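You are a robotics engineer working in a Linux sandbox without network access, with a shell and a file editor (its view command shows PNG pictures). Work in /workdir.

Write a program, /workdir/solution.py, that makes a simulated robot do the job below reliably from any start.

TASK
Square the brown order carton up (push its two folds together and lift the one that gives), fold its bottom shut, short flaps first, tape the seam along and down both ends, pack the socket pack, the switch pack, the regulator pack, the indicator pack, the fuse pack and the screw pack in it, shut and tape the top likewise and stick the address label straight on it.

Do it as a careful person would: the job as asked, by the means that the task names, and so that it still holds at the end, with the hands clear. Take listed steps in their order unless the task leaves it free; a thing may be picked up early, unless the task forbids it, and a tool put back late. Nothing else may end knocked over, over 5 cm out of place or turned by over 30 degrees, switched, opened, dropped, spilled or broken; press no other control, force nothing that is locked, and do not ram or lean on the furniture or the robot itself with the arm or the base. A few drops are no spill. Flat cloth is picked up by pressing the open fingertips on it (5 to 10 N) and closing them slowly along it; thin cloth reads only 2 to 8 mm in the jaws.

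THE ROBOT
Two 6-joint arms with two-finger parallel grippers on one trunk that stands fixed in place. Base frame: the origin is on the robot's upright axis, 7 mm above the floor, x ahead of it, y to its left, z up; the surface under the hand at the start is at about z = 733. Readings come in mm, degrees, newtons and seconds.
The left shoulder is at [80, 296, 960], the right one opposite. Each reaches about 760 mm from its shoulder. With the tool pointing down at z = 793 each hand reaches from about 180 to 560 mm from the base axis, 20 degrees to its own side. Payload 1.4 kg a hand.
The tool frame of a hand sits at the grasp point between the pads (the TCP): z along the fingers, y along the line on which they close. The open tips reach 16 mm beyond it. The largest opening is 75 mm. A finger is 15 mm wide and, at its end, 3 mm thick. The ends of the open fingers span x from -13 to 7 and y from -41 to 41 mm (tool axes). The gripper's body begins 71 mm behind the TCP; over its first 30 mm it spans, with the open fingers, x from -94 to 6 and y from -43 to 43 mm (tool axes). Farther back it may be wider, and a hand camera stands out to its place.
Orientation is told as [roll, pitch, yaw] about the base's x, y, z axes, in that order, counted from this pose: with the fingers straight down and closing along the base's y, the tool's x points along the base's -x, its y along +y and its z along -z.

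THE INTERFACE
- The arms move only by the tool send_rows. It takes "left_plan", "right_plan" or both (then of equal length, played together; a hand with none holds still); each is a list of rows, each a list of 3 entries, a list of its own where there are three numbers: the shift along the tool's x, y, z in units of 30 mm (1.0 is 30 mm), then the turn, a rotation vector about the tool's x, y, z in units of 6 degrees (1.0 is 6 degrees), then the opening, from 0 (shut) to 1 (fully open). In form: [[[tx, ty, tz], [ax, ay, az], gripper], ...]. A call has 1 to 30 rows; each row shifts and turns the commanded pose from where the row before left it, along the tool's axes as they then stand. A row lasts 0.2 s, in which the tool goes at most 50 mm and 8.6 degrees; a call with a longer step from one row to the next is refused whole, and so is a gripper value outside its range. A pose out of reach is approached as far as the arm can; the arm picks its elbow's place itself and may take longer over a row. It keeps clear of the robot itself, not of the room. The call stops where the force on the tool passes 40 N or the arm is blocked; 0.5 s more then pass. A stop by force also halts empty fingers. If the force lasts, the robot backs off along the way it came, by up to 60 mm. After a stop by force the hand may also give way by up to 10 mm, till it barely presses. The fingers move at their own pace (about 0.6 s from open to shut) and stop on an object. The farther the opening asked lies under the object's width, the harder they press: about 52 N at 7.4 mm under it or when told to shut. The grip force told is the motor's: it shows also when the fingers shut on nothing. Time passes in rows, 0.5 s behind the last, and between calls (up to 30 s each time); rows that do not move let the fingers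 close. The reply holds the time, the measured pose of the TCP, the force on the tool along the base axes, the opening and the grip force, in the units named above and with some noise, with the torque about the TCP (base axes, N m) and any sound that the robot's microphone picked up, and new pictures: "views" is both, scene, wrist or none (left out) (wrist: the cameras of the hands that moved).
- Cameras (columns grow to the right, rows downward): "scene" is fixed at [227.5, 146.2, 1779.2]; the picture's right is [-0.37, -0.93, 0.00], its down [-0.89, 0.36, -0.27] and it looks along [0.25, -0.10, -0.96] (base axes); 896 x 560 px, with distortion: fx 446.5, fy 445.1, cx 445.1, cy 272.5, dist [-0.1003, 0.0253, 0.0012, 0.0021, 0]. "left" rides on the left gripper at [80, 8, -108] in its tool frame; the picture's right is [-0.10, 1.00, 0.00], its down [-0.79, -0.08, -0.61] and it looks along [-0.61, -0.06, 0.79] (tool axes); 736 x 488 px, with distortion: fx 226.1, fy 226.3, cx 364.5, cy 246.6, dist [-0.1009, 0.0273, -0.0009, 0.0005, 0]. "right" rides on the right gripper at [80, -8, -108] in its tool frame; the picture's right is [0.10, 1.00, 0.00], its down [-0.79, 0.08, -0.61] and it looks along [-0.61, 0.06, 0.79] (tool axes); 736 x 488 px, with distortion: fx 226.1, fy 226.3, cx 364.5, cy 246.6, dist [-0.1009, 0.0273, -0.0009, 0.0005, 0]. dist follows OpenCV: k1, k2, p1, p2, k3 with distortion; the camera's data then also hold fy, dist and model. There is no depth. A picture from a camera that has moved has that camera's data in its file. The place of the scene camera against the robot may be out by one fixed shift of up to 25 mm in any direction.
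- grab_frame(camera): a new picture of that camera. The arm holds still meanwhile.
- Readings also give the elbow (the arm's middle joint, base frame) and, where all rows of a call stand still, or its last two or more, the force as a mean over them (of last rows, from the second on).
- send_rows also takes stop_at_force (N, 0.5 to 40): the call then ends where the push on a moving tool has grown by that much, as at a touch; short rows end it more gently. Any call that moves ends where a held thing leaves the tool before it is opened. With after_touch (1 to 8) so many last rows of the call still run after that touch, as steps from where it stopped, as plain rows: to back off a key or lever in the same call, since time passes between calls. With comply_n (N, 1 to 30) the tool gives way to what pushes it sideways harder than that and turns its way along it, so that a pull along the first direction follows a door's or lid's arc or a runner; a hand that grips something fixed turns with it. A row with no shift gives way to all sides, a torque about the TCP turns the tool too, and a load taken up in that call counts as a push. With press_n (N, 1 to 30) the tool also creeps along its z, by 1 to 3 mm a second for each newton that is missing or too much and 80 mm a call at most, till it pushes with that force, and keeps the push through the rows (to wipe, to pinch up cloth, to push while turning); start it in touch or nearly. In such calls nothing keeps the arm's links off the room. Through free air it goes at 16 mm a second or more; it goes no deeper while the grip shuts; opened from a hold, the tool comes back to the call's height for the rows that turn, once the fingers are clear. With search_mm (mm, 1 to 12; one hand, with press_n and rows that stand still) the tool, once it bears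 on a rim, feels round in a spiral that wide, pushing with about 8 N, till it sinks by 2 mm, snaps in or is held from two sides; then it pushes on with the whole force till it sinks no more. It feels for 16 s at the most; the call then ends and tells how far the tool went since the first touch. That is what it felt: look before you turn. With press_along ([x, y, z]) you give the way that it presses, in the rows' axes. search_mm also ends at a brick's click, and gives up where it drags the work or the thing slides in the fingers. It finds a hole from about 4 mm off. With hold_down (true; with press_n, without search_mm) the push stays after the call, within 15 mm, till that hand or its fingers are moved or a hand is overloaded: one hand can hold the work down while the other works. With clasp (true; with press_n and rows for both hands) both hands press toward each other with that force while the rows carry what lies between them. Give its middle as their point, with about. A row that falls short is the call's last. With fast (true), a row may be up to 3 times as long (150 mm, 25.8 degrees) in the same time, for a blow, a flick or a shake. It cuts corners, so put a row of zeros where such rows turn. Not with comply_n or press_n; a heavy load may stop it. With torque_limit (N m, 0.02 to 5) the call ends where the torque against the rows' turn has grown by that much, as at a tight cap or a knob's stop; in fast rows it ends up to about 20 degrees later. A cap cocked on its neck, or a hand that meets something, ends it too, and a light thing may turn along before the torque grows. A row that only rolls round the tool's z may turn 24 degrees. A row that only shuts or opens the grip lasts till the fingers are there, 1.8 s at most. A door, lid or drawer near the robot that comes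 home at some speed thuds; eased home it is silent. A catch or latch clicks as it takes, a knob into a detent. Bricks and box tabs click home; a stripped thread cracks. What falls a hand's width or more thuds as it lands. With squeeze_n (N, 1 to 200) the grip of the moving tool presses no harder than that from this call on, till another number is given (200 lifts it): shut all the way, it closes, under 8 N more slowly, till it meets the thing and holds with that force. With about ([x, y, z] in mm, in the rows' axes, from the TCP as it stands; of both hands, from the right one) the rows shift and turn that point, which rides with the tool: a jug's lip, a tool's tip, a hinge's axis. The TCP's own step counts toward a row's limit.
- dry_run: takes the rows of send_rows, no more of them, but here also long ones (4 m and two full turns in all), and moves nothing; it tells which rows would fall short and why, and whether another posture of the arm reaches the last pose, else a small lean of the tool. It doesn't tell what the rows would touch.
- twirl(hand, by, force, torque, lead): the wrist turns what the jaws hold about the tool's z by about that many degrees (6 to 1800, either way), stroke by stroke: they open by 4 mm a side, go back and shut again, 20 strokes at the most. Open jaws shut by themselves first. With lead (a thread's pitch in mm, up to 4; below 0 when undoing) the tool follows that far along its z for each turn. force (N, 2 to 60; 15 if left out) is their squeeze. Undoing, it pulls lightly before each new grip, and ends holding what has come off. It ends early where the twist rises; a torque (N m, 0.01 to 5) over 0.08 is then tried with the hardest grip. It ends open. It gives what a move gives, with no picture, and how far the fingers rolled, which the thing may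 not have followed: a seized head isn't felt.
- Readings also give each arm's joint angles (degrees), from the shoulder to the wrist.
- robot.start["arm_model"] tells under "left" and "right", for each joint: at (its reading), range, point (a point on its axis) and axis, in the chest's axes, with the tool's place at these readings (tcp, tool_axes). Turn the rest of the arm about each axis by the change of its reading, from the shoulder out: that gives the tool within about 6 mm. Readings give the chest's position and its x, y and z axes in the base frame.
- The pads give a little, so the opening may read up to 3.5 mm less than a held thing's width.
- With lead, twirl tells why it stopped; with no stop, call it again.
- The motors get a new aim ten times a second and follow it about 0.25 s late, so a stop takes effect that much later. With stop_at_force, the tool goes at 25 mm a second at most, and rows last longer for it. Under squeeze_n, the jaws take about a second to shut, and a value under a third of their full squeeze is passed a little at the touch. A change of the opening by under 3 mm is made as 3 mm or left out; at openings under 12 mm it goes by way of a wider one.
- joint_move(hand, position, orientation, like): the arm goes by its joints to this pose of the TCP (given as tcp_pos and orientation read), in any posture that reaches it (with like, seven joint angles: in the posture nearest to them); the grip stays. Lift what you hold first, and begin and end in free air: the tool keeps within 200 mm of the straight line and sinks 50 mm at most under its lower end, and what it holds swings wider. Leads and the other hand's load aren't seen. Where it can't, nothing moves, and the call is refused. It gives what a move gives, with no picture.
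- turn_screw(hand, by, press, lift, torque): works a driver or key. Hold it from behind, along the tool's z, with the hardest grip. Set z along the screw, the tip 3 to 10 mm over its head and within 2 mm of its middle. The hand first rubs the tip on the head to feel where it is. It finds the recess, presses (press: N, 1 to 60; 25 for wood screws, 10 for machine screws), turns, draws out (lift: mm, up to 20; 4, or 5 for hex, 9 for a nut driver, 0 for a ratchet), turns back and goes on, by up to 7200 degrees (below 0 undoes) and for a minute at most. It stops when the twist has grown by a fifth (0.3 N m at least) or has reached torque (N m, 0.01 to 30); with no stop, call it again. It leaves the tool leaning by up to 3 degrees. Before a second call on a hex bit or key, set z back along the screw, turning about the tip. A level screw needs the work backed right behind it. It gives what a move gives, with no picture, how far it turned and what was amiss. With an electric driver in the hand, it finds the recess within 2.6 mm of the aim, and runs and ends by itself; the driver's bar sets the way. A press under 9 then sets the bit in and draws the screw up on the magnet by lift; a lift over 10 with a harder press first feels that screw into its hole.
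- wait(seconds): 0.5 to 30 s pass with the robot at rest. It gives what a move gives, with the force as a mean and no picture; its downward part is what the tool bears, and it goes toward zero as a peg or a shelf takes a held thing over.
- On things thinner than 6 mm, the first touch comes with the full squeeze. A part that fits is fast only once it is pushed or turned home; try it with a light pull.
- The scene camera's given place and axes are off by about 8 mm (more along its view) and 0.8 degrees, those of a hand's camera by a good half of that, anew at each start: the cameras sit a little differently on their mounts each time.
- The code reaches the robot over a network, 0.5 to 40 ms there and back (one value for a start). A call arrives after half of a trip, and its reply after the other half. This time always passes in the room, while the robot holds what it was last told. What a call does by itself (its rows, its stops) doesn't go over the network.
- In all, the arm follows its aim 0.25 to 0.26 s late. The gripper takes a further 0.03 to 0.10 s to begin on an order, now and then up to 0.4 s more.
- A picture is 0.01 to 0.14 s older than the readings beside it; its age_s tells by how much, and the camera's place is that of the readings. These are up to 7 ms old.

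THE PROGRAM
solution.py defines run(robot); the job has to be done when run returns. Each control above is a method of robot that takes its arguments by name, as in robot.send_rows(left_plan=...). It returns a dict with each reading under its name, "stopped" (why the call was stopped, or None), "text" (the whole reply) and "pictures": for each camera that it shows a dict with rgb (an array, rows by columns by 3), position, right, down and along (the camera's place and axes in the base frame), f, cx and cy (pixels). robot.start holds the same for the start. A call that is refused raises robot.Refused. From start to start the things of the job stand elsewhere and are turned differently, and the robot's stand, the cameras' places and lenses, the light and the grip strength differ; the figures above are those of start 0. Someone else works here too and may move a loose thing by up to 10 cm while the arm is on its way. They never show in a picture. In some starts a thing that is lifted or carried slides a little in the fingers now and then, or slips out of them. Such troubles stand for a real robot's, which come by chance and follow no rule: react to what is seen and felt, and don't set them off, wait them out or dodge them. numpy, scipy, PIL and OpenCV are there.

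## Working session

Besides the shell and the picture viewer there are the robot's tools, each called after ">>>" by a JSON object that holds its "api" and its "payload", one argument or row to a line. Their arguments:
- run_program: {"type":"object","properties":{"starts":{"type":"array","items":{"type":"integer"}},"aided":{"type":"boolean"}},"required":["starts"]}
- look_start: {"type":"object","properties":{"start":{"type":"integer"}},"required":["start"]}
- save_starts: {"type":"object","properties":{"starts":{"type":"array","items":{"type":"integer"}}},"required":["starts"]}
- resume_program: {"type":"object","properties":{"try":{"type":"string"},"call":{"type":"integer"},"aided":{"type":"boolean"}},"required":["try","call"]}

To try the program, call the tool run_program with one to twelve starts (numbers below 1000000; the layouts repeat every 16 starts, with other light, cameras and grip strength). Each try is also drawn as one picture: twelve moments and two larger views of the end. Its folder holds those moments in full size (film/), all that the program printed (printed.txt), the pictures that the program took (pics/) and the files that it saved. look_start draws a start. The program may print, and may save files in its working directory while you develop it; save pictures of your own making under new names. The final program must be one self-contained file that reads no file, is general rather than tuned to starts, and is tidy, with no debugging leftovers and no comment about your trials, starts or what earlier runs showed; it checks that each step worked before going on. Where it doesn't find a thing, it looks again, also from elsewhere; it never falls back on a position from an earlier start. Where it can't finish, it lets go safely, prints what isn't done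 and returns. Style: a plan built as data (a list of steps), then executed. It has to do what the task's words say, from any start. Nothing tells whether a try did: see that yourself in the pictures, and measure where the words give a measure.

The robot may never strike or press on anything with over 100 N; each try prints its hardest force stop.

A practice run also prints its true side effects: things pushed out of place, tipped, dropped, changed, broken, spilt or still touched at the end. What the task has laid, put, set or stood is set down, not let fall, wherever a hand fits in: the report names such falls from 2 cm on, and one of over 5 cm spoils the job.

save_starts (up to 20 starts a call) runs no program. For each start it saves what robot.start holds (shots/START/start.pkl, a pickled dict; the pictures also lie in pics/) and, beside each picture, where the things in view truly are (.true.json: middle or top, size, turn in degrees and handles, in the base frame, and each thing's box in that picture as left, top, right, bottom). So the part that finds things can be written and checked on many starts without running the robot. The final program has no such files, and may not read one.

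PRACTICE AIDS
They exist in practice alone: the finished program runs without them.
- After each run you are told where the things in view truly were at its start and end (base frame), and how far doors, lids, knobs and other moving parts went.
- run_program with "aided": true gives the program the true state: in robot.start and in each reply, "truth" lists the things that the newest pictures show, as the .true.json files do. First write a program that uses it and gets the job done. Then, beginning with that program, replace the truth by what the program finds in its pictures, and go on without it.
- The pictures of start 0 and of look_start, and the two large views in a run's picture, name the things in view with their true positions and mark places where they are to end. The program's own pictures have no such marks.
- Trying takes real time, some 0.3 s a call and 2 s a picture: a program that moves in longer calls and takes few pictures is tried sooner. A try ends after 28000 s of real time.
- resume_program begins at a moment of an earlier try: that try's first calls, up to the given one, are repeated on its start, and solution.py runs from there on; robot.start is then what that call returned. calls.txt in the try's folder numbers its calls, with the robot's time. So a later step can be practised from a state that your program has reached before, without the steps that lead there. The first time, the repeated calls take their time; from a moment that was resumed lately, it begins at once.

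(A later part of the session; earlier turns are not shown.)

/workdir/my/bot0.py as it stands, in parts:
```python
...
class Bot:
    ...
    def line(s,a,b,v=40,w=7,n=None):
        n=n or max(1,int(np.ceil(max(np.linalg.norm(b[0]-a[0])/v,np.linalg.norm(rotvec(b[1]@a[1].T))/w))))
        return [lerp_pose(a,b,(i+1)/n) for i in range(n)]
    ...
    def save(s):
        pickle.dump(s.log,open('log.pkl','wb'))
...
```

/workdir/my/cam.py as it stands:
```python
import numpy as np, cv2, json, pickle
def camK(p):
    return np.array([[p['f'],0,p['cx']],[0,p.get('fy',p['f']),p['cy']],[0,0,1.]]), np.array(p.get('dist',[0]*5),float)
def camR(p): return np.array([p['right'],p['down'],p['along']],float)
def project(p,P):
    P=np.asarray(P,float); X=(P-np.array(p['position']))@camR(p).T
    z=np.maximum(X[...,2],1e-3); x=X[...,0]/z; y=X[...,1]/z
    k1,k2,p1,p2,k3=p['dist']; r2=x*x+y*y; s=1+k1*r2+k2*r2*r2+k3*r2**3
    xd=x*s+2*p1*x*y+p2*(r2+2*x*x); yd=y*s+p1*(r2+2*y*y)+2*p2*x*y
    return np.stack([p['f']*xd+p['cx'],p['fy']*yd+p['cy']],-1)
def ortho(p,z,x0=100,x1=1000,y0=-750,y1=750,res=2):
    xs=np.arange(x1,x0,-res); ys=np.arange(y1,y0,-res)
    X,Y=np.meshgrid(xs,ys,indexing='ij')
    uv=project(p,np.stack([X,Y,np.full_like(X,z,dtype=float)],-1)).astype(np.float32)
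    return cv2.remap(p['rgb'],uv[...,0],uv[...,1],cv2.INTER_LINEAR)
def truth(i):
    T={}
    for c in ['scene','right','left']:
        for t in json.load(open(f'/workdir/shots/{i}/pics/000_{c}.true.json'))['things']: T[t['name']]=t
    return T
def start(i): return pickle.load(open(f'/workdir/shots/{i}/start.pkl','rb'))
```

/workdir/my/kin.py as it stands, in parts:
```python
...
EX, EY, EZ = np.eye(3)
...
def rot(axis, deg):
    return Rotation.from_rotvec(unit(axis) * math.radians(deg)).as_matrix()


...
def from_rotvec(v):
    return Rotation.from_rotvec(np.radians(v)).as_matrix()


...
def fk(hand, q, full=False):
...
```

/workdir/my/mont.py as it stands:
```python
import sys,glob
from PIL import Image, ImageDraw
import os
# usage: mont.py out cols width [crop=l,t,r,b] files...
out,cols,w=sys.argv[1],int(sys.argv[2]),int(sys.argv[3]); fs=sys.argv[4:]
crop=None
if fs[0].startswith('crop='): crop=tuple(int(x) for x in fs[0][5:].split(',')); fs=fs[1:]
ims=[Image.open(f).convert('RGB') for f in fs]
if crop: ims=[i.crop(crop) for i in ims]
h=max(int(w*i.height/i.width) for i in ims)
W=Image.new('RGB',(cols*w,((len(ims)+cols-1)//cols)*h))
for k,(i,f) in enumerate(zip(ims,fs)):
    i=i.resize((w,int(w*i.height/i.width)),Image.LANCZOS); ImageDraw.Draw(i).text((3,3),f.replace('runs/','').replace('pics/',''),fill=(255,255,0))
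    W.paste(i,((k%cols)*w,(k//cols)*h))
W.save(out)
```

>>> {"api": "run_program", "payload": {
  "starts": [10,2,5],
  "aided": true
}}

```text
start 10: the program ran to its end; ended at 187 s after 102 calls; force stops 0; side effects: none; picture: runs/004_start10/film.png
truly, at the start (base frame, mm): brown order carton middle [489.0, 69.0, 736.0], turned -88.0 degrees; socket pack middle [602.0, 272.0, 756.0], turned 158.0 degrees; brown order carton inside top [442.0, 67.0, 813.0], turned -88.0 degrees; switch pack middle [410.0, 289.0, 756.0], turned -162.0 degrees; regulator pack middle [705.0, 265.0, 755.0], turned -99.0 degrees; indicator pack middle [496.0, 355.0, 748.0], turned 168.0 degrees; fuse pack middle [696.0, 123.0, 750.0], turned -18.0 degrees; screw pack middle [704.0, 338.0, 749.0], turned 59.0 degrees; address label middle [525.0, -463.0, 810.0], turned -125.0 degrees; brown order carton back bottom flap middle [404.0, -84.0, 745.0], turned to 0.0 degrees (shut 90.0, open 0.0); brown order carton front bottom flap middle [397.0, 65.0, 736.0], turned to 0.0 degrees (shut 90.0, open 0.0); brown order carton right bottom flap middle [409.0, -119.0, 739.0], turned to -0.0 degrees (shut 90.0, open 0.0); brown order carton left bottom flap middle [400.0, 101.0, 743.0], turned to 0.0 degrees (shut 90.0, open 0.0); brown order carton back wall middle [495.0, -81.0, 745.0], turned to 178.0 degrees (shut 90.0, open 0.0); brown order carton left wall middle [487.0, 104.0, 743.0], turned to 2.0 degrees (shut 90.0, open 0.0); brown order carton back top flap middle [586.0, -77.0, 745.0], turned to 0.0 degrees (shut 90.0, open 0.0)
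truly, at the end (base frame, mm): brown order carton middle [489.0, 69.0, 736.0], turned -88.0 degrees; socket pack middle [602.0, 272.0, 756.0], turned 158.0 degrees; brown order carton inside top [442.0, 67.0, 813.0], turned -88.0 degrees; switch pack middle [410.0, 289.0, 756.0], turned -162.0 degrees; regulator pack middle [705.0, 265.0, 755.0], turned -99.0 degrees; indicator pack middle [496.0, 355.0, 748.0], turned 168.0 degrees; fuse pack middle [696.0, 123.0, 750.0], turned -18.0 degrees; screw pack middle [704.0, 338.0, 749.0], turned 59.0 degrees; address label middle [525.0, -463.0, 810.0], turned -125.0 degrees; label feeder middle [547.0, -478.0, 772.0], turned -125.0 degrees
truly, parts that move: brown order carton back bottom flap turns from 90 (shut) to 0 (open) degrees: 0 at the start, 0 to 0 on the way, 0 at the end; brown order carton front bottom flap turns from 90 (shut) to 0 (open) degrees: 0 at the start, 0 to 0 on the way, 0 at the end; brown order carton right bottom flap turns from 90 (shut) to 0 (open) degrees: -0 at the start, -0 to -0 on the way, -0 at the end; brown order carton left bottom flap turns from 90 (shut) to 0 (open) degrees: 0 at the start, 0 to 0 on the way, 0 at the end; brown order carton back wall turns from 90 (shut) to 0 (open) degrees: 178 at the start, 178 to 178 on the way, 178 at the end; brown order carton left wall turns from 90 (shut) to 0 (open) degrees: 2 at the start, 2 to 2 on the way, 2 at the end; brown order carton back top flap turns from 90 (shut) to 0 (open) degrees: 0 at the start, 0 to 0 on the way, 0 at the end; brown order carton left top flap turns from 90 (shut) to 0 (open) degrees: 0 at the start, 0 to 0 on the way, 0 at the end
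  -0.5] F [ 0.6 -0.2 -0.4] q [ 54.9   7.  110.7  43.   87.2 -84.7] g 75.0 0.0
65 p r [ 420.5 -125.   952.2] err [-3.4 -0.1 -7.5] [-1.   1.2  0.4] F [2.1 1.5 0. ] q [ 23.4   6.3 108.9  29.2  81.9  -8.4] g 75.0 0.0
67 p r [ 357.9 -121.4  921. ] err [1.3 1.1 2.4] [-0.2 -1.2  0.5] F [ 0.1 -0.4  0.7] q [  6.   22.5 110.   56.4  46.2  87.4] g 75.0 0.1
69 p r [ 366.9 -174.9  925.1] err [-0.7 -0.1 -3.4] [ 0.2  1.1 -0.5] F [-0.1  0.6 -0.7] q [  9.   19.6  97.2  71.1  49.2 -90.1] g 75.0 0.2
71 p r [ 320.8   10.5 1056. ] err [ 1.8 -1.3 -7.5] [-1.1  1.  -0.2] F [ 0.8  0.2 -0.6] q [29.  11.4 93.9 48.3 45.  62.1] g 75.0 0.0
73 p r [380.3 -72.6 984.4] err [-2.5  2.3  4.6] [0.3 0.4 0.4] F [-1.8 -0.2 -0.8] q [ 16.3  11.6 104.8  36.   48.5  33.6] g 75.0 0.0
75 p r [ 334.7   31.8 1066.1] err [ 1.5 -1.3  3.1] [0.5 0.2 0.3] F [-0.8 -3.  -1.9] q [ 56.5  13.5  75.1  68.1 120.1 102. ] g 75.0 0.1
77 p r [ 332.1 -159.6  940.1] err [0.7 0.9 0.1] [-0.7  0.3 -0.1] F [ 2.5 -0.2  0.4] q [  5.9  15.6 106.   59.3  44.  -14.4] g 75.0 0.0
79 p r [409.5 -62.8 965.8] err [ 2.6 -0.6 -2.5] [ 0.   0.7 -0.2] F [0.9 0.8 0.9] q [  43.3    7.6  108.7   36.5   98.6 -104.5] g 75.0 0.1
82 p r [ 392.5  -70.5 1033.4] err [-0.2 -0.7 -7.5] [-0.7  0.5  0.5] F [-0.5 -0.4 -1.2] q [ 14.4   7.  104.   40.3  50.3  79.3] g 75.0 0.0
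84 p r [220.4  14.5 970. ] err [ 1.7 -0.3  0.5] [ 0.9  0.1 -0.6] F [-3.1 -2.9 -1.3] q [57.3 23.  79.2 73.8 83.5 22.1] g 75.0 0.1
86 p r [ 261.5  -61.  1004.2] err [ 1.9  1.1 -0.8] [-0.5 -0.1  0.5] F [1.9 2.  0.4] q [ 37.2  -5.3 107.9  54.7  75.9  40.9] g 75.0 0.1
88 p r [269.6 -58.6 945.6] err [-0.3  0.9  1. ] [ 0.   0.6 -0.3] F [1.9 1.6 1.1] q [ 52.9  -7.1 122.   34.7  94.1 -12.6] g 75.0 0.0
90 p r [ 302.9 -112.   972.4] err [0.  0.2 0.9] [-0.6 -0.3 -0.1] F [-3.   0.4 -2.1] q [ 21.9  15.4  94.   71.5  55.8 -15.6] g 75.0 0.1
92 p r [384.8 -33.7 995.4] err [0.6 2.2 1.8] [-0.7 -0.7  0.1] F [-0.9 -0.9  1.2] q [ 16.5  15.8 113.6  17.6  33.4  86.6] g 75.0 0.0
94 p r [ 355.8 -176.7  907.6] err [-2.1  2.1 -3.9] [ 0.2  1.1 -0. ] F [-1.3  1.  -1.4] q [  9.8  13.7 108.6  49.7  59.2 -21.7] g 75.0 0.1
96 p r [350.6 -91.2 930.5] err [ 0.6 -0.4 -0. ] [-0.   0.6  0.3] F [1.7 0.4 0. ] q [ 25.    2.9 118.3  29.   72.4  22.2] g 75.0 0.0
98 p r [412.7 -80.3 946. ] err [-2.1  1.2  0.2] [-0.5 -0.6  0.4] F [-0.6  0.2  1.5] q [ 12.1  19.4 107.3  37.3  49.7  94.5] g 75.0 0.0
100 p r [428.1  67.4 977.1] err [-2.6  0.4  4. ] [ 0.7 -0.1  0.2] F [-4.1 -3.3 -0.9] q [ 37.1  38.2  59.8  64.1  79.9 104. ] g 75.0 0.1

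start 2: the program ran to its end; ended at 177 s after 102 calls; force stops 0; side effects: none; picture: runs/004_start2/film.png
truly, at the start (base frame, mm): brown order carton middle [424.0, 123.0, 752.0], turned -97.0 degrees; socket pack middle [487.0, 476.0, 772.0], turned 13.0 degrees; brown order carton inside top [378.0, 129.0, 828.0], turned -97.0 degrees; switch pack middle [324.0, 330.0, 772.0], turned -52.0 degrees; regulator pack middle [586.0, 477.0, 771.0], turned 158.0 degrees; indicator pack middle [660.0, 334.0, 764.0], turned 102.0 degrees; fuse pack middle [452.0, 341.0, 766.0], turned -84.0 degrees; screw pack middle [613.0, 162.0, 765.0], turned -1.0 degrees; address label middle [439.0, -387.0, 825.0], turned -97.0 degrees; brown order carton back bottom flap middle [316.0, -15.0, 761.0], turned to 0.0 degrees (shut 90.0, open 0.0); brown order carton back wall middle [407.0, -26.0, 761.0], turned to 178.0 degrees (shut 90.0, open 0.0); brown order carton front bottom flap middle [334.0, 134.0, 752.0], turned to 0.0 degrees (shut 90.0, open 0.0); brown order carton left bottom flap middle [342.0, 168.0, 758.0], turned to 0.0 degrees (shut 90.0, open 0.0); brown order carton back top flap middle [497.0, -37.0, 761.0], turned to 0.0 degrees (shut 90.0, open 0.0); brown order carton left wall middle [429.0, 158.0, 758.0], turned to 2.0 degrees (shut 90.0, open 0.0); red tape gun middle [386.0, -230.0, 779.0], turned -7.0 degrees
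truly, at the end (base frame, mm): socket pack middle [487.0, 476.0, 772.0], turned 13.0 degrees; switch pack middle [324.0, 330.0, 772.0], turned -52.0 degrees; regulator pack middle [586.0, 477.0, 771.0], turned 158.0 degrees; indicator pack middle [660.0, 334.0, 764.0], turned 102.0 degrees; fuse pack middle [452.0, 341.0, 766.0], turned -84.0 degrees; screw pack middle [613.0, 162.0, 765.0], turned -1.0 degrees; address label middle [439.0, -387.0, 825.0], turned -97.0 degrees; label feeder middle [464.0, -390.0, 787.0], turned -97.0 degrees
truly, parts that move: brown order carton back bottom flap turns from 90 (shut) to 0 (open) degrees: 0 at the start, 0 to 0 on the way, 0 at the end; brown order carton back wall turns from 90 (shut) to 0 (open) degrees: 178 at the start, 178 to 178 on the way, 178 at the end; brown order carton front bottom flap turns from 90 (shut) to 0 (open) degrees: 0 at the start, 0 to 0 on the way, 0 at the end; brown order carton left bottom flap turns from 90 (shut) to 0 (open) degrees: 0 at the start, 0 to 0 on the way, 0 at the end; brown order carton back top flap turns from 90 (shut) to 0 (open) degrees: 0 at the start, 0 to 0 on the way, 0 at the end; brown order carton left wall turns from 90 (shut) to 0 (open) degrees: 2 at the start, 2 to 2 on the way, 2 at the end; brown order carton left top flap turns from 90 (shut) to 0 (open) degrees: 0 at the start, 0 to 0 on the way, 0 at the end; brown order carton front top flap turns from 90 (shut) to 0 (open) degrees: 0 at the start, 0 to 0 on the way, 0 at the end
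4] [-0.3 -0.8  0.4] F [ 0.8 -0.6  0.3] q [24.5 43.7 75.4 48.7 33.4 95. ] g 74.9 0.0
65 p r [303.3 -16.5 932.3] err [ 1.1 -0.4 -1.9] [-0.1  0.8 -0.5] F [ 2.4  3.  -0.1] q [ 54.9   6.6 110.9  43.1  87.3 -84.8] g 74.9 0.0
68 p r [ 357.5 -121.5  921.4] err [0.9 1.  2.8] [-0.2 -1.3  0.5] F [-1.4  0.  -0.5] q [  5.9  22.3 110.1  56.4  46.3  87.4] g 74.9 0.2
70 p r [ 365.1 -175.4  924.8] err [-2.5 -0.6 -3.7] [ 0.1  1.6 -0.7] F [-0.2 -0.7 -0.2] q [  9.   19.5  97.5  71.2  49.1 -89.7] g 74.9 0.0
72 p r [ 320.3    9.5 1055.8] err [ 1.3 -2.3 -7.7] [-0.9  0.8 -0.4] F [ 1.1 -0.1 -0.1] q [28.9 10.8 94.7 47.7 45.  62.2] g 74.9 0.0
74 p r [381.8 -73.  987.9] err [-1.   1.9  8.1] [0.5 0.1 0.2] F [0.6 1.1 1.5] q [ 16.2  11.4 104.4  36.2  48.5  33.6] g 74.9 0.0
76 p r [245.  -65.9 957.7] err [ 3.7 -0.8 -1.8] [-0.8  0.2 -0.8] F [ 0.5 -1.4 -0.6] q [ 29.1   9.5 109.3  58.5  40.9 -22. ] g 74.9 0.1
78 p r [ 328.4 -160.   941.1] err [-3.   0.5  1.1] [ 0.3 -0.5  0.5] F [-1.2  1.  -0.5] q [  5.6  14.8 107.1  59.2  43.1 -15.8] g 74.9 0.0
80 p r [406.1 -63.9 963. ] err [-0.8 -1.7 -5.3] [-0.3  1.6 -0.6] F [ 0.7  0.7 -0.3] q [  43.5    7.7  108.7   37.4   98.6 -103.9] g 74.9 0.1
82 p r [ 260.9  127.9 1030.8] err [ 2.9 -3.   1.9] [-0.1 -0.7 -0.3] F [-1.  -2.4 -2.2] q [54.3 17.7 83.5 44.9 73.6 71.9] g 74.9 0.0
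84 p r [ 394.8  -69.9 1039.4] err [ 2.1 -0.1 -1.5] [-0.8  0.2  0.1] F [ 2.4 -0.5  0.4] q [ 14.5   7.  102.7  41.1  50.7  79.7] g 74.9 0.1
86 p r [219.1  14.  972.2] err [ 0.4 -0.8  2.7] [ 0.3  0.4 -0.8] F [-0.5 -1.9 -1.3] q [57.4 23.4 78.3 75.  83.6 22.4] g 74.9 0.1
88 p r [ 259.6  -61.5 1005.1] err [-0.   0.6  0.1] [-0.8  0.1  0.4] F [1.7 1.5 1.4] q [ 37.4  -5.4 107.8  55.3  76.1  41.2] g 74.9 0.1
90 p r [269.9 -59.3 945.2] err [0.  0.2 0.6] [-0.   0.8 -0.8] F [0.8 0.  1.2] q [ 52.7  -7.1 122.   34.8  94.1 -12.2] g 74.9 0.0
92 p r [ 300.7 -111.6  972.7] err [-2.2  0.6  1.2] [-0.6  0.1 -0.1] F [-3.8  0.5 -0.9] q [ 22.1  15.2  94.3  71.5  55.7 -15.3] g 74.9 0.1
94 p r [384.7 -34.1 996. ] err [0.5 1.8 2.4] [-0.4 -0.8 -0.1] F [ 0.5 -0.2  0.9] q [ 16.4  15.5 114.1  16.9  33.2  86.9] g 74.9 0.1
96 p r [ 353.9 -175.8  906.7] err [-4.   3.  -4.8] [ 0.2  1.6 -0.3] F [-0.2 -0.6 -0.6] q [  9.9  13.7 108.9  49.6  59.1 -21.2] g 74.9 0.1
98 p r [351.4 -91.5 930.7] err [ 1.4 -0.7  0.2] [-0.   0.7  0.3] F [2.5 0.9 1. ] q [ 24.9   3.  118.1  29.2  72.3  22.1] g 74.9 0.0
100 p r [336.  104.  907.3] err [ 1.8 -2.4  2.1] [-0.4 -0.7 -0.4] F [-1.9 -1.5 -0.2] q [39.  41.5 81.5 31.9 40.9 29.3] g 74.9 0.0

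start 5: the program ran to its end; ended at 172 s after 102 calls; force stops 0; side effects: none; picture: runs/004_start5/film.png
truly, at the start (base frame, mm): brown order carton middle [426.0, 162.0, 750.0], turned -88.0 degrees; socket pack middle [473.0, 557.0, 770.0], turned 34.0 degrees; brown order carton inside top [379.0, 161.0, 826.0], turned -88.0 degrees; switch pack middle [337.0, 404.0, 770.0], turned -160.0 degrees; regulator pack middle [625.0, 460.0, 769.0], turned 81.0 degrees; indicator pack middle [448.0, 366.0, 762.0], turned -151.0 degrees; fuse pack middle [607.0, 355.0, 764.0], turned 84.0 degrees; screw pack middle [641.0, 280.0, 763.0], turned 57.0 degrees; address label middle [515.0, -336.0, 823.0], turned -105.0 degrees; brown order carton back bottom flap middle [339.0, 10.0, 759.0], turned to 0.0 degrees (shut 90.0, open 0.0); brown order carton right bottom flap middle [344.0, -25.0, 752.0], turned to -0.0 degrees (shut 90.0, open 0.0); brown order carton left bottom flap middle [338.0, 195.0, 756.0], turned to 0.0 degrees (shut 90.0, open 0.0); brown order carton left wall middle [425.0, 198.0, 756.0], turned to 2.0 degrees (shut 90.0, open 0.0); brown order carton front bottom flap middle [335.0, 160.0, 750.0], turned to 0.0 degrees (shut 90.0, open 0.0); brown order carton back wall middle [430.0, 13.0, 759.0], turned to 178.0 degrees (shut 90.0, open 0.0); brown order carton right wall middle [431.0, -23.0, 752.0], turned to 2.0 degrees (shut 90.0, open 0.0)
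truly, at the end (base frame, mm): socket pack middle [473.0, 557.0, 770.0], turned 34.0 degrees; brown order carton inside top [379.0, 161.0, 826.0], turned -88.0 degrees; switch pack middle [337.0, 404.0, 770.0], turned -160.0 degrees; regulator pack middle [625.0, 460.0, 769.0], turned 81.0 degrees; indicator pack middle [448.0, 366.0, 762.0], turned -151.0 degrees; fuse pack middle [607.0, 355.0, 764.0], turned 84.0 degrees; screw pack middle [641.0, 280.0, 763.0], turned 57.0 degrees; address label middle [515.0, -336.0, 823.0], turned -105.0 degrees; label feeder middle [540.0, -343.0, 785.0], turned -105.0 degrees
truly, parts that move: brown order carton back bottom flap turns from 90 (shut) to 0 (open) degrees: 0 at the start, 0 to 0 on the way, 0 at the end; brown order carton right bottom flap turns from 90 (shut) to 0 (open) degrees: -0 at the start, -0 to -0 on the way, -0 at the end; brown order carton left bottom flap turns from 90 (shut) to 0 (open) degrees: 0 at the start, 0 to 0 on the way, 0 at the end; brown order carton left wall turns from 90 (shut) to 0 (open) degrees: 2 at the start, 2 to 2 on the way, 2 at the end; brown order carton front bottom flap turns from 90 (shut) to 0 (open) degrees: 0 at the start, 0 to 0 on the way, 0 at the end; brown order carton back wall turns from 90 (shut) to 0 (open) degrees: 178 at the start, 178 to 178 on the way, 178 at the end; brown order carton right wall turns from 90 (shut) to 0 (open) degrees: 2 at the start, 2 to 2 on the way, 2 at the end; brown order carton left top flap turns from 90 (shut) to 0 (open) degrees: 0 at the start, 0 to 0 on the way, 0 at the end
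57.6] err [-1.1 -0.1  0.3] [-0.1 -0.4 -0.3] F [-3.4 -1.7 -1.6] q [38.8 21.  88.5 52.7 65.5 13. ] g 74.9 0.1
64 p r [290.5 -59.9 998. ] err [0.6 0.7 0.1] [-0.7  0.3 -0.4] F [1.9 0.9 0.7] q [ 36.4  -5.1 109.6  48.5  59.5 -47.2] g 74.9 0.1
66 p r [356.   -5.2 983.8] err [-2.1 -0.8 -0.5] [-0.5 -0.4  0.4] F [-4.2 -0.4 -1.3] q [ 30.7  21.7  85.5  51.4  48.3 -14.5] g 74.9 0.0
68 p r [426.2  46.1 958.2] err [-2.4  1.   1.8] [-0.6 -0.6  0.1] F [ 0.8  0.4 -0.2] q [24.5 43.7 75.5 48.7 33.6 95.4] g 74.9 0.0
71 p r [302.7 -14.7 932.7] err [ 0.5  1.4 -1.5] [ 0.2  0.7 -0.5] F [1.1 0.8 0.3] q [ 55.2   6.5 111.1  42.6  87.3 -84.4] g 74.9 0.1
74 p r [ 354.7 -123.   918.7] err [-1.9 -0.5  0.1] [-0.8 -0.4  0.8] F [-2.4  0.7  0. ] q [  5.9  22.8 110.2  57.1  46.7  87. ] g 74.9 0.0
76 p r [ 316.7   10.1 1057.8] err [-2.3 -1.7 -5.7] [-0.8  2.  -0.6] F [-0.3  0.3 -1.2] q [29.1 10.4 95.1 47.8 44.6 63.2] g 74.9 0.0
78 p r [381.4 -72.7 987.5] err [-1.4  2.2  7.7] [ 0.4 -0.   0.2] F [1.6 0.3 0.9] q [ 16.2  11.4 104.5  36.   48.6  33.7] g 74.9 0.1
80 p r [246.5 -65.8 958.4] err [ 5.2 -0.7 -1.1] [-0.6 -0.1 -0.5] F [ 2.3 -0.3  0.4] q [ 28.9   9.7 108.8  58.9  40.9 -22.7] g 74.9 0.2
82 p r [341.4  64.7 939. ] err [ 3.9 -1.9  5.3] [-0.1 -0.7 -0.4] F [-0.3 -0.7  2.1] q [ 31.9  28.  115.8 -19.5  31.9  59.1] g 74.9 0.0
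84 p r [406.3 -63.  961.1] err [-0.6 -0.8 -7.2] [-0.2  1.  -0.2] F [-0.8 -0.9 -2.2] q [  43.6    7.5  109.6   36.    98.7 -104.2] g 74.9 0.0
86 p r [ 259.4  129.3 1031.4] err [ 1.4 -1.6  2.5] [ 0. -1. -0.] F [-2.7 -2.3 -0.5] q [54.5 17.6 83.5 44.7 73.7 71.8] g 74.9 0.2
88 p r [ 396.3  -67.7 1037.9] err [ 3.6  2.1 -3. ] [-0.9 -0.1 -0.2] F [1.9 0.1 1.8] q [ 14.9   7.1 102.9  40.1  51.1  80.3] g 74.9 0.2
90 p r [218.5  14.5 971.8] err [-0.2 -0.3  2.3] [ 0.5  0.2 -0.6] F [-2.6 -2.8 -1.8] q [57.5 23.1 78.8 74.5 83.6 22.3] g 74.9 0.1
92 p r [ 261.1  -60.6 1004.5] err [ 1.5  1.5 -0.5] [-0.7 -0.1  0.4] F [-1.3  0.3 -0.4] q [ 37.4  -5.2 107.7  55.   76.2  41.1] g 74.9 0.0
94 p r [269.6 -58.8 945. ] err [-0.3  0.7  0.4] [ 0.2  0.9 -0.3] F [1.4 2.1 0.2] q [ 52.6  -7.2 122.2  34.5  93.7 -12.6] g 74.9 0.1
96 p r [381.4 -36.3 992.5] err [-2.8 -0.4 -1.1] [-0.7 -0.1  0.1] F [-1.8 -0.1  0.2] q [ 16.2  15.5 114.6  17.7  33.1  86.2] g 74.9 0.0
98 p r [353.2 -88.8 931.5] err [3.2 2.  1. ] [ 0.5  0.  -0.4] F [1.5 0.1 0.9] q [ 25.2   2.8 118.5  27.8  72.7  23.2] g 74.9 0.2
100 p r [334.5 102.9 906.7] err [ 0.3 -3.5  1.5] [-0.6 -0.5 -0.3] F [0.3 0.  0.2] q [39.1 41.5 81.6 32.4 41.  29.1] g 74.9 0.1
```

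```bash
cd /workdir; ls runs/004_start10; du -sh runs/*; df -h . | tail -1; cat > my/an1.py <<'E'
from cam import *
from kin import *
import sys
from scipy.optimize import least_squares
np.set_printoptions(precision=1,suppress=True,linewidth=200)
def corners(t):
    s=np.array(t['size'])/2
    return np.array([[i,j,k] for i in(-1,1) for j in(-1,1) for k in(-1,1)])*s@rot(EZ,t['yaw']).T+t['centre']
def moved(p,x):
    R=from_rotvec(x[3:]); d=dict(p); d['position']=p['position']+x[:3]
    for k in('right','down','along'): d[k]=R@p[k]
    return d
if __name__=='__main__':
  L=pickle.load(open(sys.argv[1],'rb'))
  for e in L:
    if 'taken' not in e['r']: continue
    c,p=list(e['r']['pictures'].items())[0]
    H,W=p['rgb'].shape[:2]
    ts=[t for t in e['r']['truth'] if 'box' in t and ('pack' in t['name'] or 'label' in t['name']) and t['box'][0]>1 and t['box'][1]>1 and t['box'][2]<W-2 and t['box'][3]<H-2]
    if len(ts)<3: continue
    def f(x):
        o=[]
        for t in ts:
            uv=project(moved(p,x),corners(t)); o.append(np.r_[uv.min(0),uv.max(0)]-t['box'])
        return np.concatenate(o)
    s=least_squares(f,np.zeros(6),loss='soft_l1',f_scale=.5); s=least_squares(f,s.x,loss='cauchy',f_scale=.5)
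    if c!='scene':
        q=np.delete(e['last'][c+'_joint angles'],2); tcp=np.array(e['last'][c+'_tcp_pos'])
        print(e['n'],c,len(ts),s.x,'tcp',s.x[:3]+(from_rotvec(s.x[3:])-np.eye(3))@(tcp-p['position']),np.median(abs(s.fun)).round(2),q,fk(c,q)[0]-tcp)
    else: print(c,s.x,s.fun)
E
cd my; python3 an1.py ../runs/004_start10/log.pkl
```

```text
calls.txt
film
film.png
log.pkl
pics
printed.txt
solution.py
1.5M	runs/002_start4
7.5M	runs/003_start4
77M	runs/004_start10
78M	runs/004_start2
78M	runs/004_start5
/dev/vda        252G  1.7G   80G   3% /
```

```bash
cd /workdir/my; python3 -c "
import pickle
L=pickle.load(open('../runs/004_start10/log.pkl','rb'))
for e in L[:4]:
    print(e['n'],list(e['r']))
    for t in e['r'].get('truth',[]): print('   ',str(t)[:200])
" | head -70; ls ../runs/004_start10/pics | head -12
```

```text
1 ['stopped', 'time', 'left_tcp_pos', 'left_orientation', 'left_contact_force', 'left_ft_torque', 'left_grip_width', 'left_finger_force', 'left_joint angles', 'left_elbow', 'right_tcp_pos', 'right_orientation', 'right_contact_force', 'right_ft_torque', 'right_grip_width', 'right_finger_force', 'right_joint angles', 'right_elbow', "left joints allow a turn about the tool's z of", "right joints allow a turn about the tool's z of", 'chest position', 'chest axes', 'truth', 'pictures']
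    {'name': 'brown order carton', 'centre': [489.0, 69.0, 736.0], 'size': [220.0, 106.0, 4.0], 'yaw': -88.0, 'tilt': 0, 'foot_top_z': [734.0, 738.0]}
    {'name': 'socket pack', 'centre': [602.0, 272.0, 756.0], 'size': [50.0, 62.0, 44.0], 'yaw': 158.0, 'tilt': 0, 'foot_top_z': [734.0, 778.0]}
    {'name': 'brown order carton inside', 'top': [442.0, 67.0, 813.0], 'size': [208.0, 138.0], 'yaw': -88.0}
    {'name': 'switch pack', 'centre': [410.0, 289.0, 756.0], 'size': [50.0, 62.0, 44.0], 'yaw': -162.0, 'tilt': 0, 'foot_top_z': [734.0, 778.0]}
    {'name': 'regulator pack', 'centre': [705.0, 265.0, 755.0], 'size': [50.0, 60.0, 42.0], 'yaw': -99.0, 'tilt': 0, 'foot_top_z': [734.0, 776.0]}
    {'name': 'indicator pack', 'centre': [496.0, 355.0, 748.0], 'size': [48.0, 60.0, 28.0], 'yaw': 168.0, 'tilt': 0, 'foot_top_z': [734.0, 762.0]}
    {'name': 'fuse pack', 'centre': [696.0, 123.0, 750.0], 'size': [48.0, 60.0, 32.0], 'yaw': -18.0, 'tilt': 0, 'foot_top_z': [734.0, 766.0]}
    {'name': 'screw pack', 'centre': [704.0, 338.0, 749.0], 'size': [40.0, 55.0, 30.0], 'yaw': 59.0, 'tilt': 0, 'foot_top_z': [734.0, 764.0]}
    {'name': 'address label', 'centre': [525.0, -463.0, 810.0], 'size': [76.0, 114.0, 0.0], 'yaw': -125.0, 'tilt': 0, 'foot_top_z': [809.0, 810.0]}
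    {'name': 'label feeder', 'centre': [547.0, -478.0, 772.0], 'size': [120.0, 118.0, 75.0], 'yaw': -125.0, 'tilt': 0, 'foot_top_z': [734.0, 809.0]}
2 ['stopped', 'taken', 'truth', 'pictures']
    {'name': 'brown order carton', 'centre': [489.0, 69.0, 736.0], 'size': [220.0, 106.0, 4.0], 'yaw': -88.0, 'tilt': 0, 'foot_top_z': [734.0, 738.0]}
    {'name': 'socket pack', 'centre': [602.0, 272.0, 756.0], 'size': [50.0, 62.0, 44.0], 'yaw': 158.0, 'tilt': 0, 'foot_top_z': [734.0, 778.0]}
    {'name': 'brown order carton inside', 'top': [442.0, 67.0, 813.0], 'size': [208.0, 138.0], 'yaw': -88.0}
    {'name': 'switch pack', 'centre': [410.0, 289.0, 756.0], 'size': [50.0, 62.0, 44.0], 'yaw': -162.0, 'tilt': 0, 'foot_top_z': [734.0, 778.0]}
    {'name': 'regulator pack', 'centre': [705.0, 265.0, 755.0], 'size': [50.0, 60.0, 42.0], 'yaw': -99.0, 'tilt': 0, 'foot_top_z': [734.0, 776.0]}
    {'name': 'indicator pack', 'centre': [496.0, 355.0, 748.0], 'size': [48.0, 60.0, 28.0], 'yaw': 168.0, 'tilt': 0, 'foot_top_z': [734.0, 762.0]}
    {'name': 'fuse pack', 'centre': [696.0, 123.0, 750.0], 'size': [48.0, 60.0, 32.0], 'yaw': -18.0, 'tilt': 0, 'foot_top_z': [734.0, 766.0]}
    {'name': 'screw pack', 'centre': [704.0, 338.0, 749.0], 'size': [40.0, 55.0, 30.0], 'yaw': 59.0, 'tilt': 0, 'foot_top_z': [734.0, 764.0]}
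    {'name': 'address label', 'centre': [525.0, -463.0, 810.0], 'size': [76.0, 114.0, 0.0], 'yaw': -125.0, 'tilt': 0, 'foot_top_z': [809.0, 810.0]}
    {'name': 'label feeder', 'centre': [547.0, -478.0, 772.0], 'size': [120.0, 118.0, 75.0], 'yaw': -125.0, 'tilt': 0, 'foot_top_z': [734.0, 809.0]}
3 ['stopped', 'time', 'left_tcp_pos', 'left_orientation', 'left_contact_force', 'left_ft_torque', 'left_grip_width', 'left_finger_force', 'left_joint angles', 'left_elbow', 'right_tcp_pos', 'right_orientation', 'right_contact_force', 'right_ft_torque', 'right_grip_width', 'right_finger_force', 'right_joint angles', 'right_elbow', "left joints allow a turn about the tool's z of", 'chest position', 'chest axes', 'truth', 'pictures']
    {'name': 'brown order carton', 'centre': [489.0, 69.0, 736.0], 'size': [220.0, 106.0, 4.0], 'yaw': -88.0, 'tilt': 0, 'foot_top_z': [734.0, 738.0]}
    {'name': 'socket pack', 'centre': [602.0, 272.0, 756.0], 'size': [50.0, 62.0, 44.0], 'yaw': 158.0, 'tilt': 0, 'foot_top_z': [734.0, 778.0]}
    {'name': 'brown order carton inside', 'top': [442.0, 67.0, 813.0], 'size': [208.0, 138.0], 'yaw': -88.0}
    {'name': 'switch pack', 'centre': [410.0, 289.0, 756.0], 'size': [50.0, 62.0, 44.0], 'yaw': -162.0, 'tilt': 0, 'foot_top_z': [734.0, 778.0]}
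    {'name': 'regulator pack', 'centre': [705.0, 265.0, 755.0], 'size': [50.0, 60.0, 42.0], 'yaw': -99.0, 'tilt': 0, 'foot_top_z': [734.0, 776.0]}
    {'name': 'indicator pack', 'centre': [496.0, 355.0, 748.0], 'size': [48.0, 60.0, 28.0], 'yaw': 168.0, 'tilt': 0, 'foot_top_z': [734.0, 762.0]}
    {'name': 'fuse pack', 'centre': [696.0, 123.0, 750.0], 'size': [48.0, 60.0, 32.0], 'yaw': -18.0, 'tilt': 0, 'foot_top_z': [734.0, 766.0]}
    {'name': 'screw pack', 'centre': [704.0, 338.0, 749.0], 'size': [40.0, 55.0, 30.0], 'yaw': 59.0, 'tilt': 0, 'foot_top_z': [734.0, 764.0]}
    {'name': 'address label', 'centre': [525.0, -463.0, 810.0], 'size': [76.0, 114.0, 0.0], 'yaw': -125.0, 'tilt': 0, 'foot_top_z': [809.0, 810.0]}
    {'name': 'brown order carton left bottom flap', 'centre': [400.0, 101.0, 743.0], 'handles': [[371.0, 76.0, 744.0]], 'moves': 'turns', 'axis': [0.04, -1.0, 0.03], 'pivot': [438.0, 102.0, 743.0], 'now':
    {'name': 'brown order carton left wall', 'centre': [487.0, 104.0, 743.0], 'moves': 'turns', 'axis': [-1.0, -0.04, 0.0], 'pivot': [490.0, 29.0, 744.0], 'now': 2.0, 'shut_open': [90.0, 0.0]}
    {'name': 'brown order carton front bottom flap', 'centre': [397.0, 65.0, 736.0], 'handles': [[366.0, 100.0, 736.0]], 'moves': 'turns', 'axis': [-0.04, 1.0, 0.0], 'pivot': [436.0, 67.0, 736.0], 'now': 
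    {'name': 'brown order carton left top flap', 'centre': [575.0, 108.0, 743.0], 'handles': [[604.0, 109.0, 743.0]], 'moves': 'turns', 'axis': [-0.04, 1.0, -0.03], 'pivot': [537.0, 106.0, 743.0], 'now': 
    {'name': 'brown order carton front top flap', 'centre': [580.0, 73.0, 736.0], 'handles': [[610.0, 74.0, 736.0]], 'moves': 'turns', 'axis': [0.04, -1.0, 0.0], 'pivot': [542.0, 71.0, 736.0], 'now': 0.0,
    {'name': 'brown order carton back bottom flap', 'centre': [404.0, -84.0, 745.0], 'handles': [[375.0, -121.0, 745.0]], 'moves': 'turns', 'axis': [0.04, -1.0, 0.0], 'pivot': [442.0, -83.0, 745.0], 'now'
    {'name': 'brown order carton back wall', 'centre': [495.0, -81.0, 745.0], 'moves': 'turns', 'axis': [-1.0, -0.04, 0.0], 'pivot': [499.0, -190.0, 743.0], 'now': 178.0, 'shut_open': [90.0, 0.0]}
4 ['stopped', 'taken', 'truth', 'pictures']
    {'name': 'brown order carton', 'centre': [489.0, 69.0, 736.0], 'size': [220.0, 106.0, 4.0], 'yaw': -88.0, 'tilt': 0, 'foot_top_z': [734.0, 738.0]}
    {'name': 'socket pack', 'centre': [602.0, 272.0, 756.0], 'size': [50.0, 62.0, 44.0], 'yaw': 158.0, 'tilt': 0, 'foot_top_z': [734.0, 778.0]}
    {'name': 'brown order carton inside', 'top': [442.0, 67.0, 813.0], 'size': [208.0, 138.0], 'yaw': -88.0}
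    {'name': 'switch pack', 'centre': [410.0, 289.0, 756.0], 'size': [50.0, 62.0, 44.0], 'yaw': -162.0, 'tilt': 0, 'foot_top_z': [734.0, 778.0]}
    {'name': 'regulator pack', 'centre': [705.0, 265.0, 755.0], 'size': [50.0, 60.0, 42.0], 'yaw': -99.0, 'tilt': 0, 'foot_top_z': [734.0, 776.0]}
    {'name': 'indicator pack', 'centre': [496.0, 355.0, 748.0], 'size': [48.0, 60.0, 28.0], 'yaw': 168.0, 'tilt': 0, 'foot_top_z': [734.0, 762.0]}
    {'name': 'fuse pack', 'centre': [696.0, 123.0, 750.0], 'size': [48.0, 60.0, 32.0], 'yaw': -18.0, 'tilt': 0, 'foot_top_z': [734.0, 766.0]}
    {'name': 'screw pack', 'centre': [704.0, 338.0, 749.0], 'size': [40.0, 55.0, 30.0], 'yaw': 59.0, 'tilt': 0, 'foot_top_z': [734.0, 764.0]}
    {'name': 'address label', 'centre': [525.0, -463.0, 810.0], 'size': [76.0, 114.0, 0.0], 'yaw': -125.0, 'tilt': 0, 'foot_top_z': [809.0, 810.0]}
    {'name': 'brown order carton left bottom flap', 'centre': [400.0, 101.0, 743.0], 'handles': [[371.0, 76.0, 744.0]], 'moves': 'turns', 'axis': [0.04, -1.0, 0.03], 'pivot': [438.0, 102.0, 743.0], 'now':
    {'name': 'brown order carton left wall', 'centre': [487.0, 104.0, 743.0], 'moves': 'turns', 'axis': [-1.0, -0.04, 0.0], 'pivot': [490.0, 29.0, 744.0], 'now': 2.0, 'shut_open': [90.0, 0.0]}
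    {'name': 'brown order carton front bottom flap', 'centre': [397.0, 65.0, 736.0], 'handles': [[366.0, 100.0, 736.0]], 'moves': 'turns', 'axis': [-0.04, 1.0, 0.0], 'pivot': [436.0, 67.0, 736.0], 'now': 
    {'name': 'brown order carton left top flap', 'centre': [575.0, 108.0, 743.0], 'handles': [[604.0, 109.0, 743.0]], 'moves': 'turns', 'axis': [-0.04, 1.0, -0.03], 'pivot': [537.0, 106.0, 743.0], 'now': 
    {'name': 'brown order carton front top flap', 'centre': [580.0, 73.0, 736.0], 'handles': [[610.0, 74.0, 736.0]], 'moves': 'turns', 'axis': [0.04, -1.0, 0.0], 'pivot': [542.0, 71.0, 736.0], 'now': 0.0,
    {'name': 'brown order carton back bottom flap', 'centre': [404.0, -84.0, 745.0], 'handles': [[375.0, -121.0, 745.0]], 'moves': 'turns', 'axis': [0.04, -1.0, 0.0], 'pivot': [442.0, -83.0, 745.0], 'now'
    {'name': 'brown order carton back wall', 'centre': [495.0, -81.0, 745.0], 'moves': 'turns', 'axis': [-1.0, -0.04, 0.0], 'pivot': [499.0, -190.0, 743.0], 'now': 178.0, 'shut_open': [90.0, 0.0]}
000_left.json
000_left.png
000_right.json
000_right.png
000_scene.json
000_scene.png
002_scene.json
002_scene.png
004_left.json
004_left.png
007_left.json
007_left.png
```

```bash
cd /workdir/my; cat > an2.py <<'E'
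from an1 import *
from PIL import Image
L=pickle.load(open(sys.argv[1],'rb'))
T={}
for e in L:
    for t in e['r'].get('truth',[]): T[t['name']]=t
EDG=[(a,b) for a in range(8) for b in range(a) if bin(a^b).count('1')==1]
ims=[]
for e in [e for e in L if 'taken' in e['r']][::6]:
    c,p=list(e['r']['pictures'].items())[0]
    im=p['rgb'].copy()
    for t in T.values():
        if 'foot_top_z' in t:
            X=corners(t)
            if ((X-p['position'])@p['along']).min()<50: continue
            uv=project(p,X)
            if abs(uv).max()>2000: continue
            for a,b in EDG: cv2.line(im,tuple(uv[a].round().astype(int)),tuple(uv[b].round().astype(int)),(255,0,255),1)
    ims.append(cv2.resize(im,(660,438),interpolation=cv2.INTER_AREA))
Image.fromarray(np.vstack([np.hstack(ims[i:i+3]) for i in (0,3,6)])).save('m.png')
E
python3 an2.py ../runs/004_start10/log.pkl
```

```text
(no output)
```

View /workdir/my/m.png

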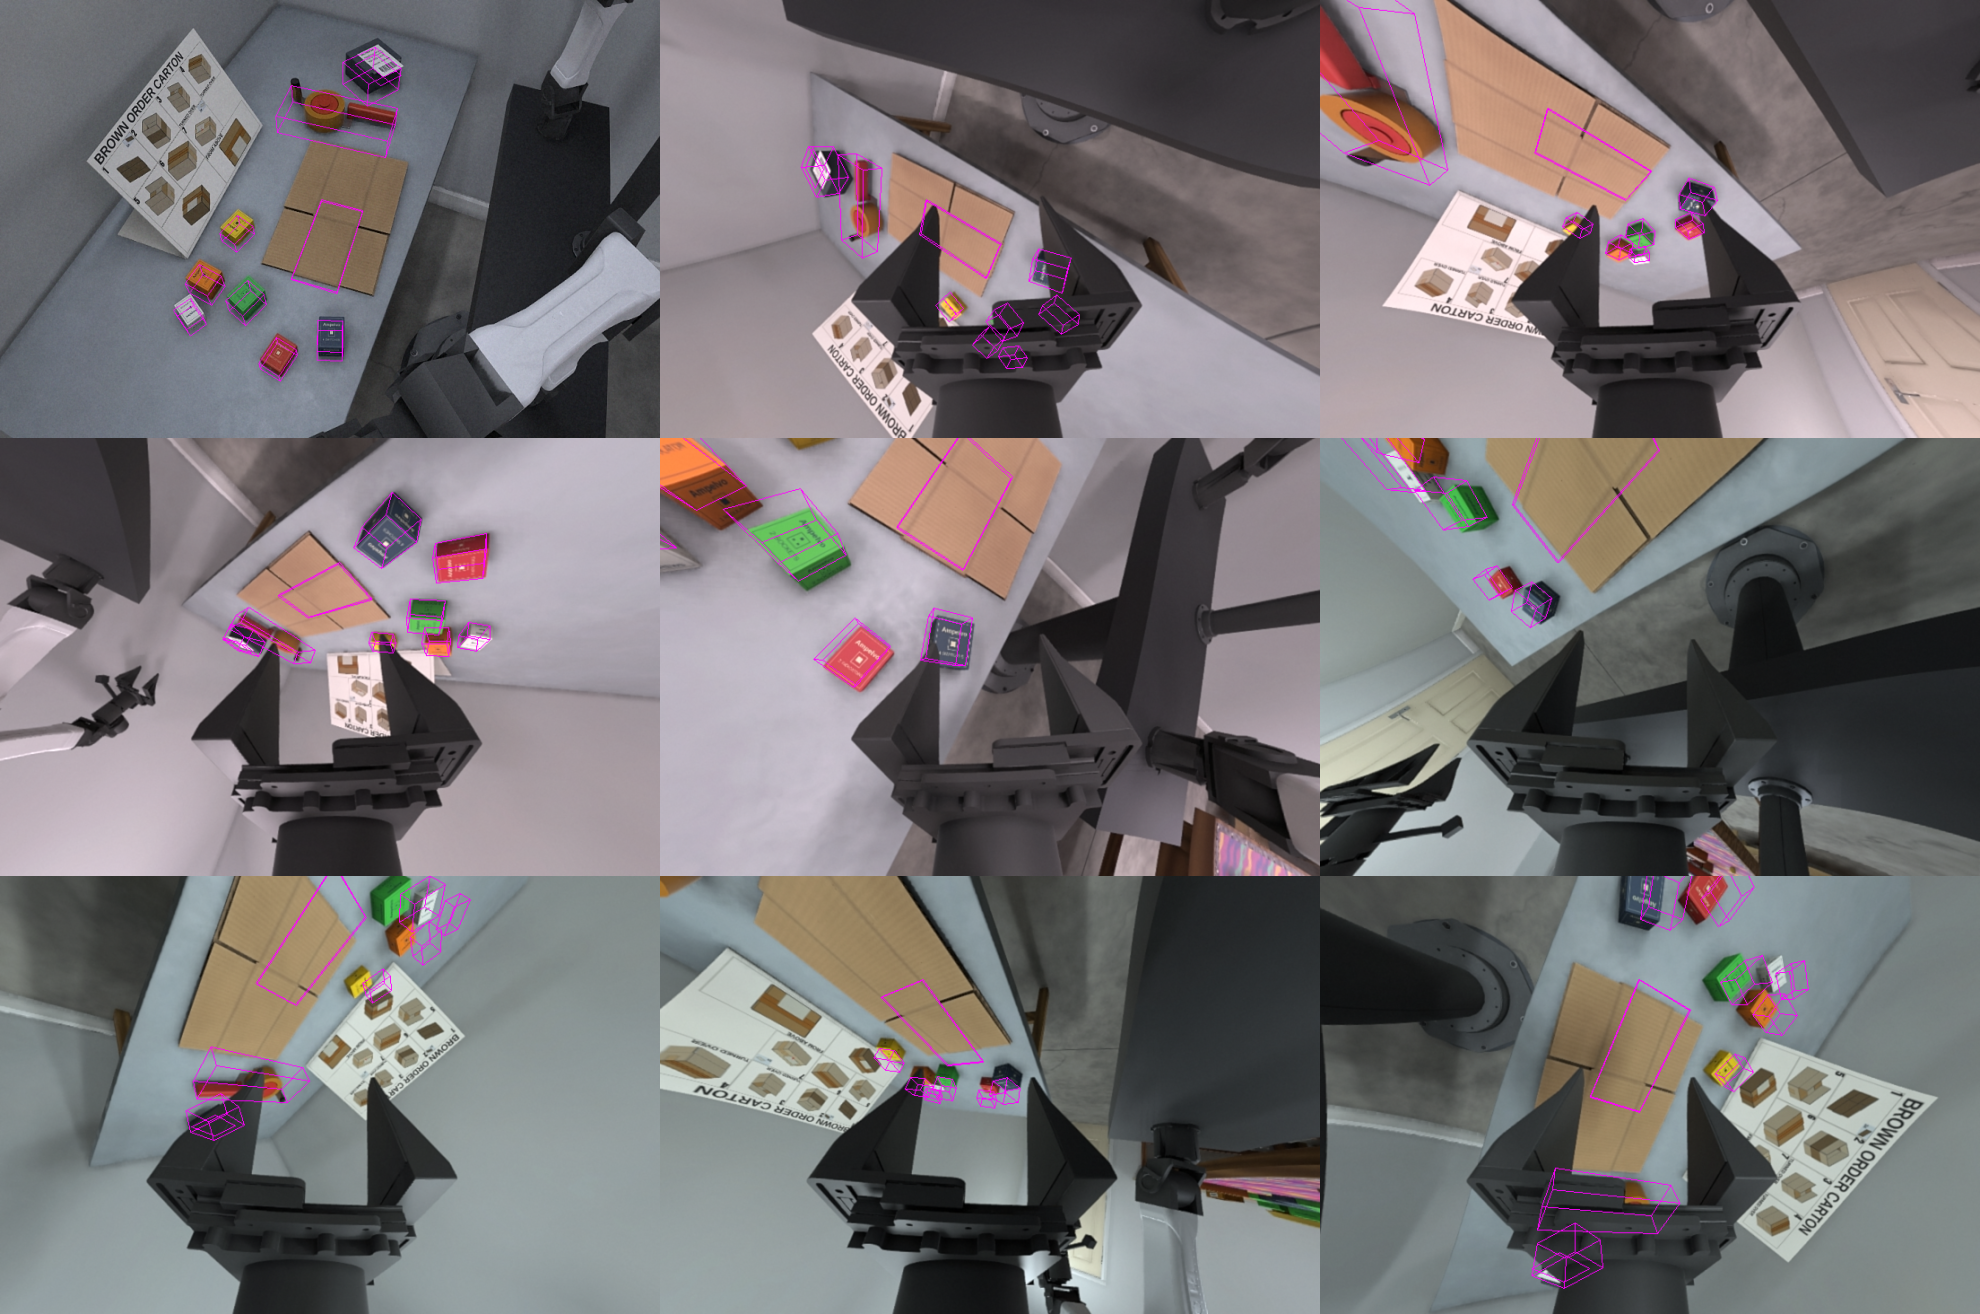

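```bash
cd /workdir/my; cat > an3.py <<'E'
from an1 import *
import collections
S=collections.defaultdict(list)
def balance(rgb):
    f=rgb.astype(np.float32); s=f[::4,::4].reshape(-1,3); s=s[(s.max(1)<245)&(s.min(1)>25)]
    l=np.log(s); l-=l.mean(1,keepdims=True); m=np.median(l,0)
    return f/np.exp(m),np.median(s)
for i in range(16):
    s=start(i)
    for c in ['scene','left','right']:
        p=s['pictures'][c]; f,v=balance(p['rgb']); f=cv2.GaussianBlur(f,(0,0),.8)
        hsv=cv2.cvtColor(f/255,cv2.COLOR_RGB2HSV)
        for t in json.load(open(f'../shots/{i}/pics/000_{c}.true.json'))['things']:
            if 'box' not in t: continue
            l,tp,r,b=t['box']; w,h=r-l,b-tp
            if l<0 or tp<0 or w<14 or h<14: continue
            z=hsv[tp+h//4:b-h//4,l+w//4:r-w//4].reshape(-1,3)
            n='carton' if 'carton' in t['name'] else t['name']
            if n not in('screw pack','switch pack','address label','label feeder'): z=z[z[:,1]>0.2]
            if len(z)<20: continue
            z=z.copy(); z[:,0]=(z[:,0]+40)%360-40
            S[n].append(np.median(z,0)*[1,100,255/v*100])
for n,a in S.items():
    print(n,len(a)); print(np.percentile(a,[0,3,25,50,75,97,100],axis=0).T)
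E
python3 an3.py; python3 mont.py m.png 4 480 ../shots/{0,1,2,3,5,6,7,8,9,11,12,13}/pics/000_left.png
```

```text
socket pack 42
[[114.2 114.5 116.9 119.9 122.9 127.2 127.9]
 [ 44.2  46.6  51.2  54.8  57.   60.1  63.1]
 [ 61.3  68.   98.5 133.2 152.4 179.7 196.1]]
switch pack 45
[[205.2 207.6 210.1 211.7 213.3 216.5 217.7]
 [  6.   17.5  22.1  24.6  27.2  30.7  31.4]
 [ 36.7  41.6  58.5  74.2  80.2  94.8  98.2]]
regulator pack 39
[[ 18.5  19.   21.9  23.6  25.8  28.1  29.4]
 [ 58.7  60.6  66.   72.   76.3  81.6  86.1]
 [ 88.6 113.8 134.5 162.2 193.  216.7 231.4]]
fuse pack 41
[[ 42.3  42.6  45.3  46.8  48.2  49.6  50.1]
 [ 60.4  61.2  66.3  69.5  75.3  82.1  83.3]
 [ 65.2 112.7 148.6 185.1 202.4 221.9 226.1]]
address label 31
[[ 13.9  14.3  31.3  47.9 216.2 254.3 258.5]
 [  0.7   1.1   1.9   3.1   4.8   9.6  12.4]
 [148.5 149.2 180.3 193.7 207.3 222.2 227.3]]
carton 307
[[ 26.6  27.4  30.8  32.9  34.5  37.   38.2]
 [ 32.5  35.3  39.   40.7  43.3  49.3  51.3]
 [ 78.8 101.1 128.4 141.5 155.2 185.3 192.5]]
indicator pack 43
[[ -6.1  -5.7  -2.4  -0.1   3.6   8.5   9.8]
 [ 54.7  55.8  60.5  63.6  66.2  71.7  72.3]
 [ 81.8  94.2 143.1 155.9 176.8 189.  198.8]]
screw pack 38
[[  7.6  10.2  38.9  45.3  70.2 254.9 270.2]
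 [  1.    1.4   2.2   3.2   4.4   7.1  10.9]
 [ 75.8  93.5 146.3 173.4 198.8 212.6 221.5]]
red tape gun 12
[[ -4.4  -3.7   0.4   5.9  12.8  25.6  28.9]
 [ 22.6  32.9  61.9  67.3  70.   79.8  83.5]
 [ 49.   57.   92.4 117.2 140.8 156.2 157.1]]
```

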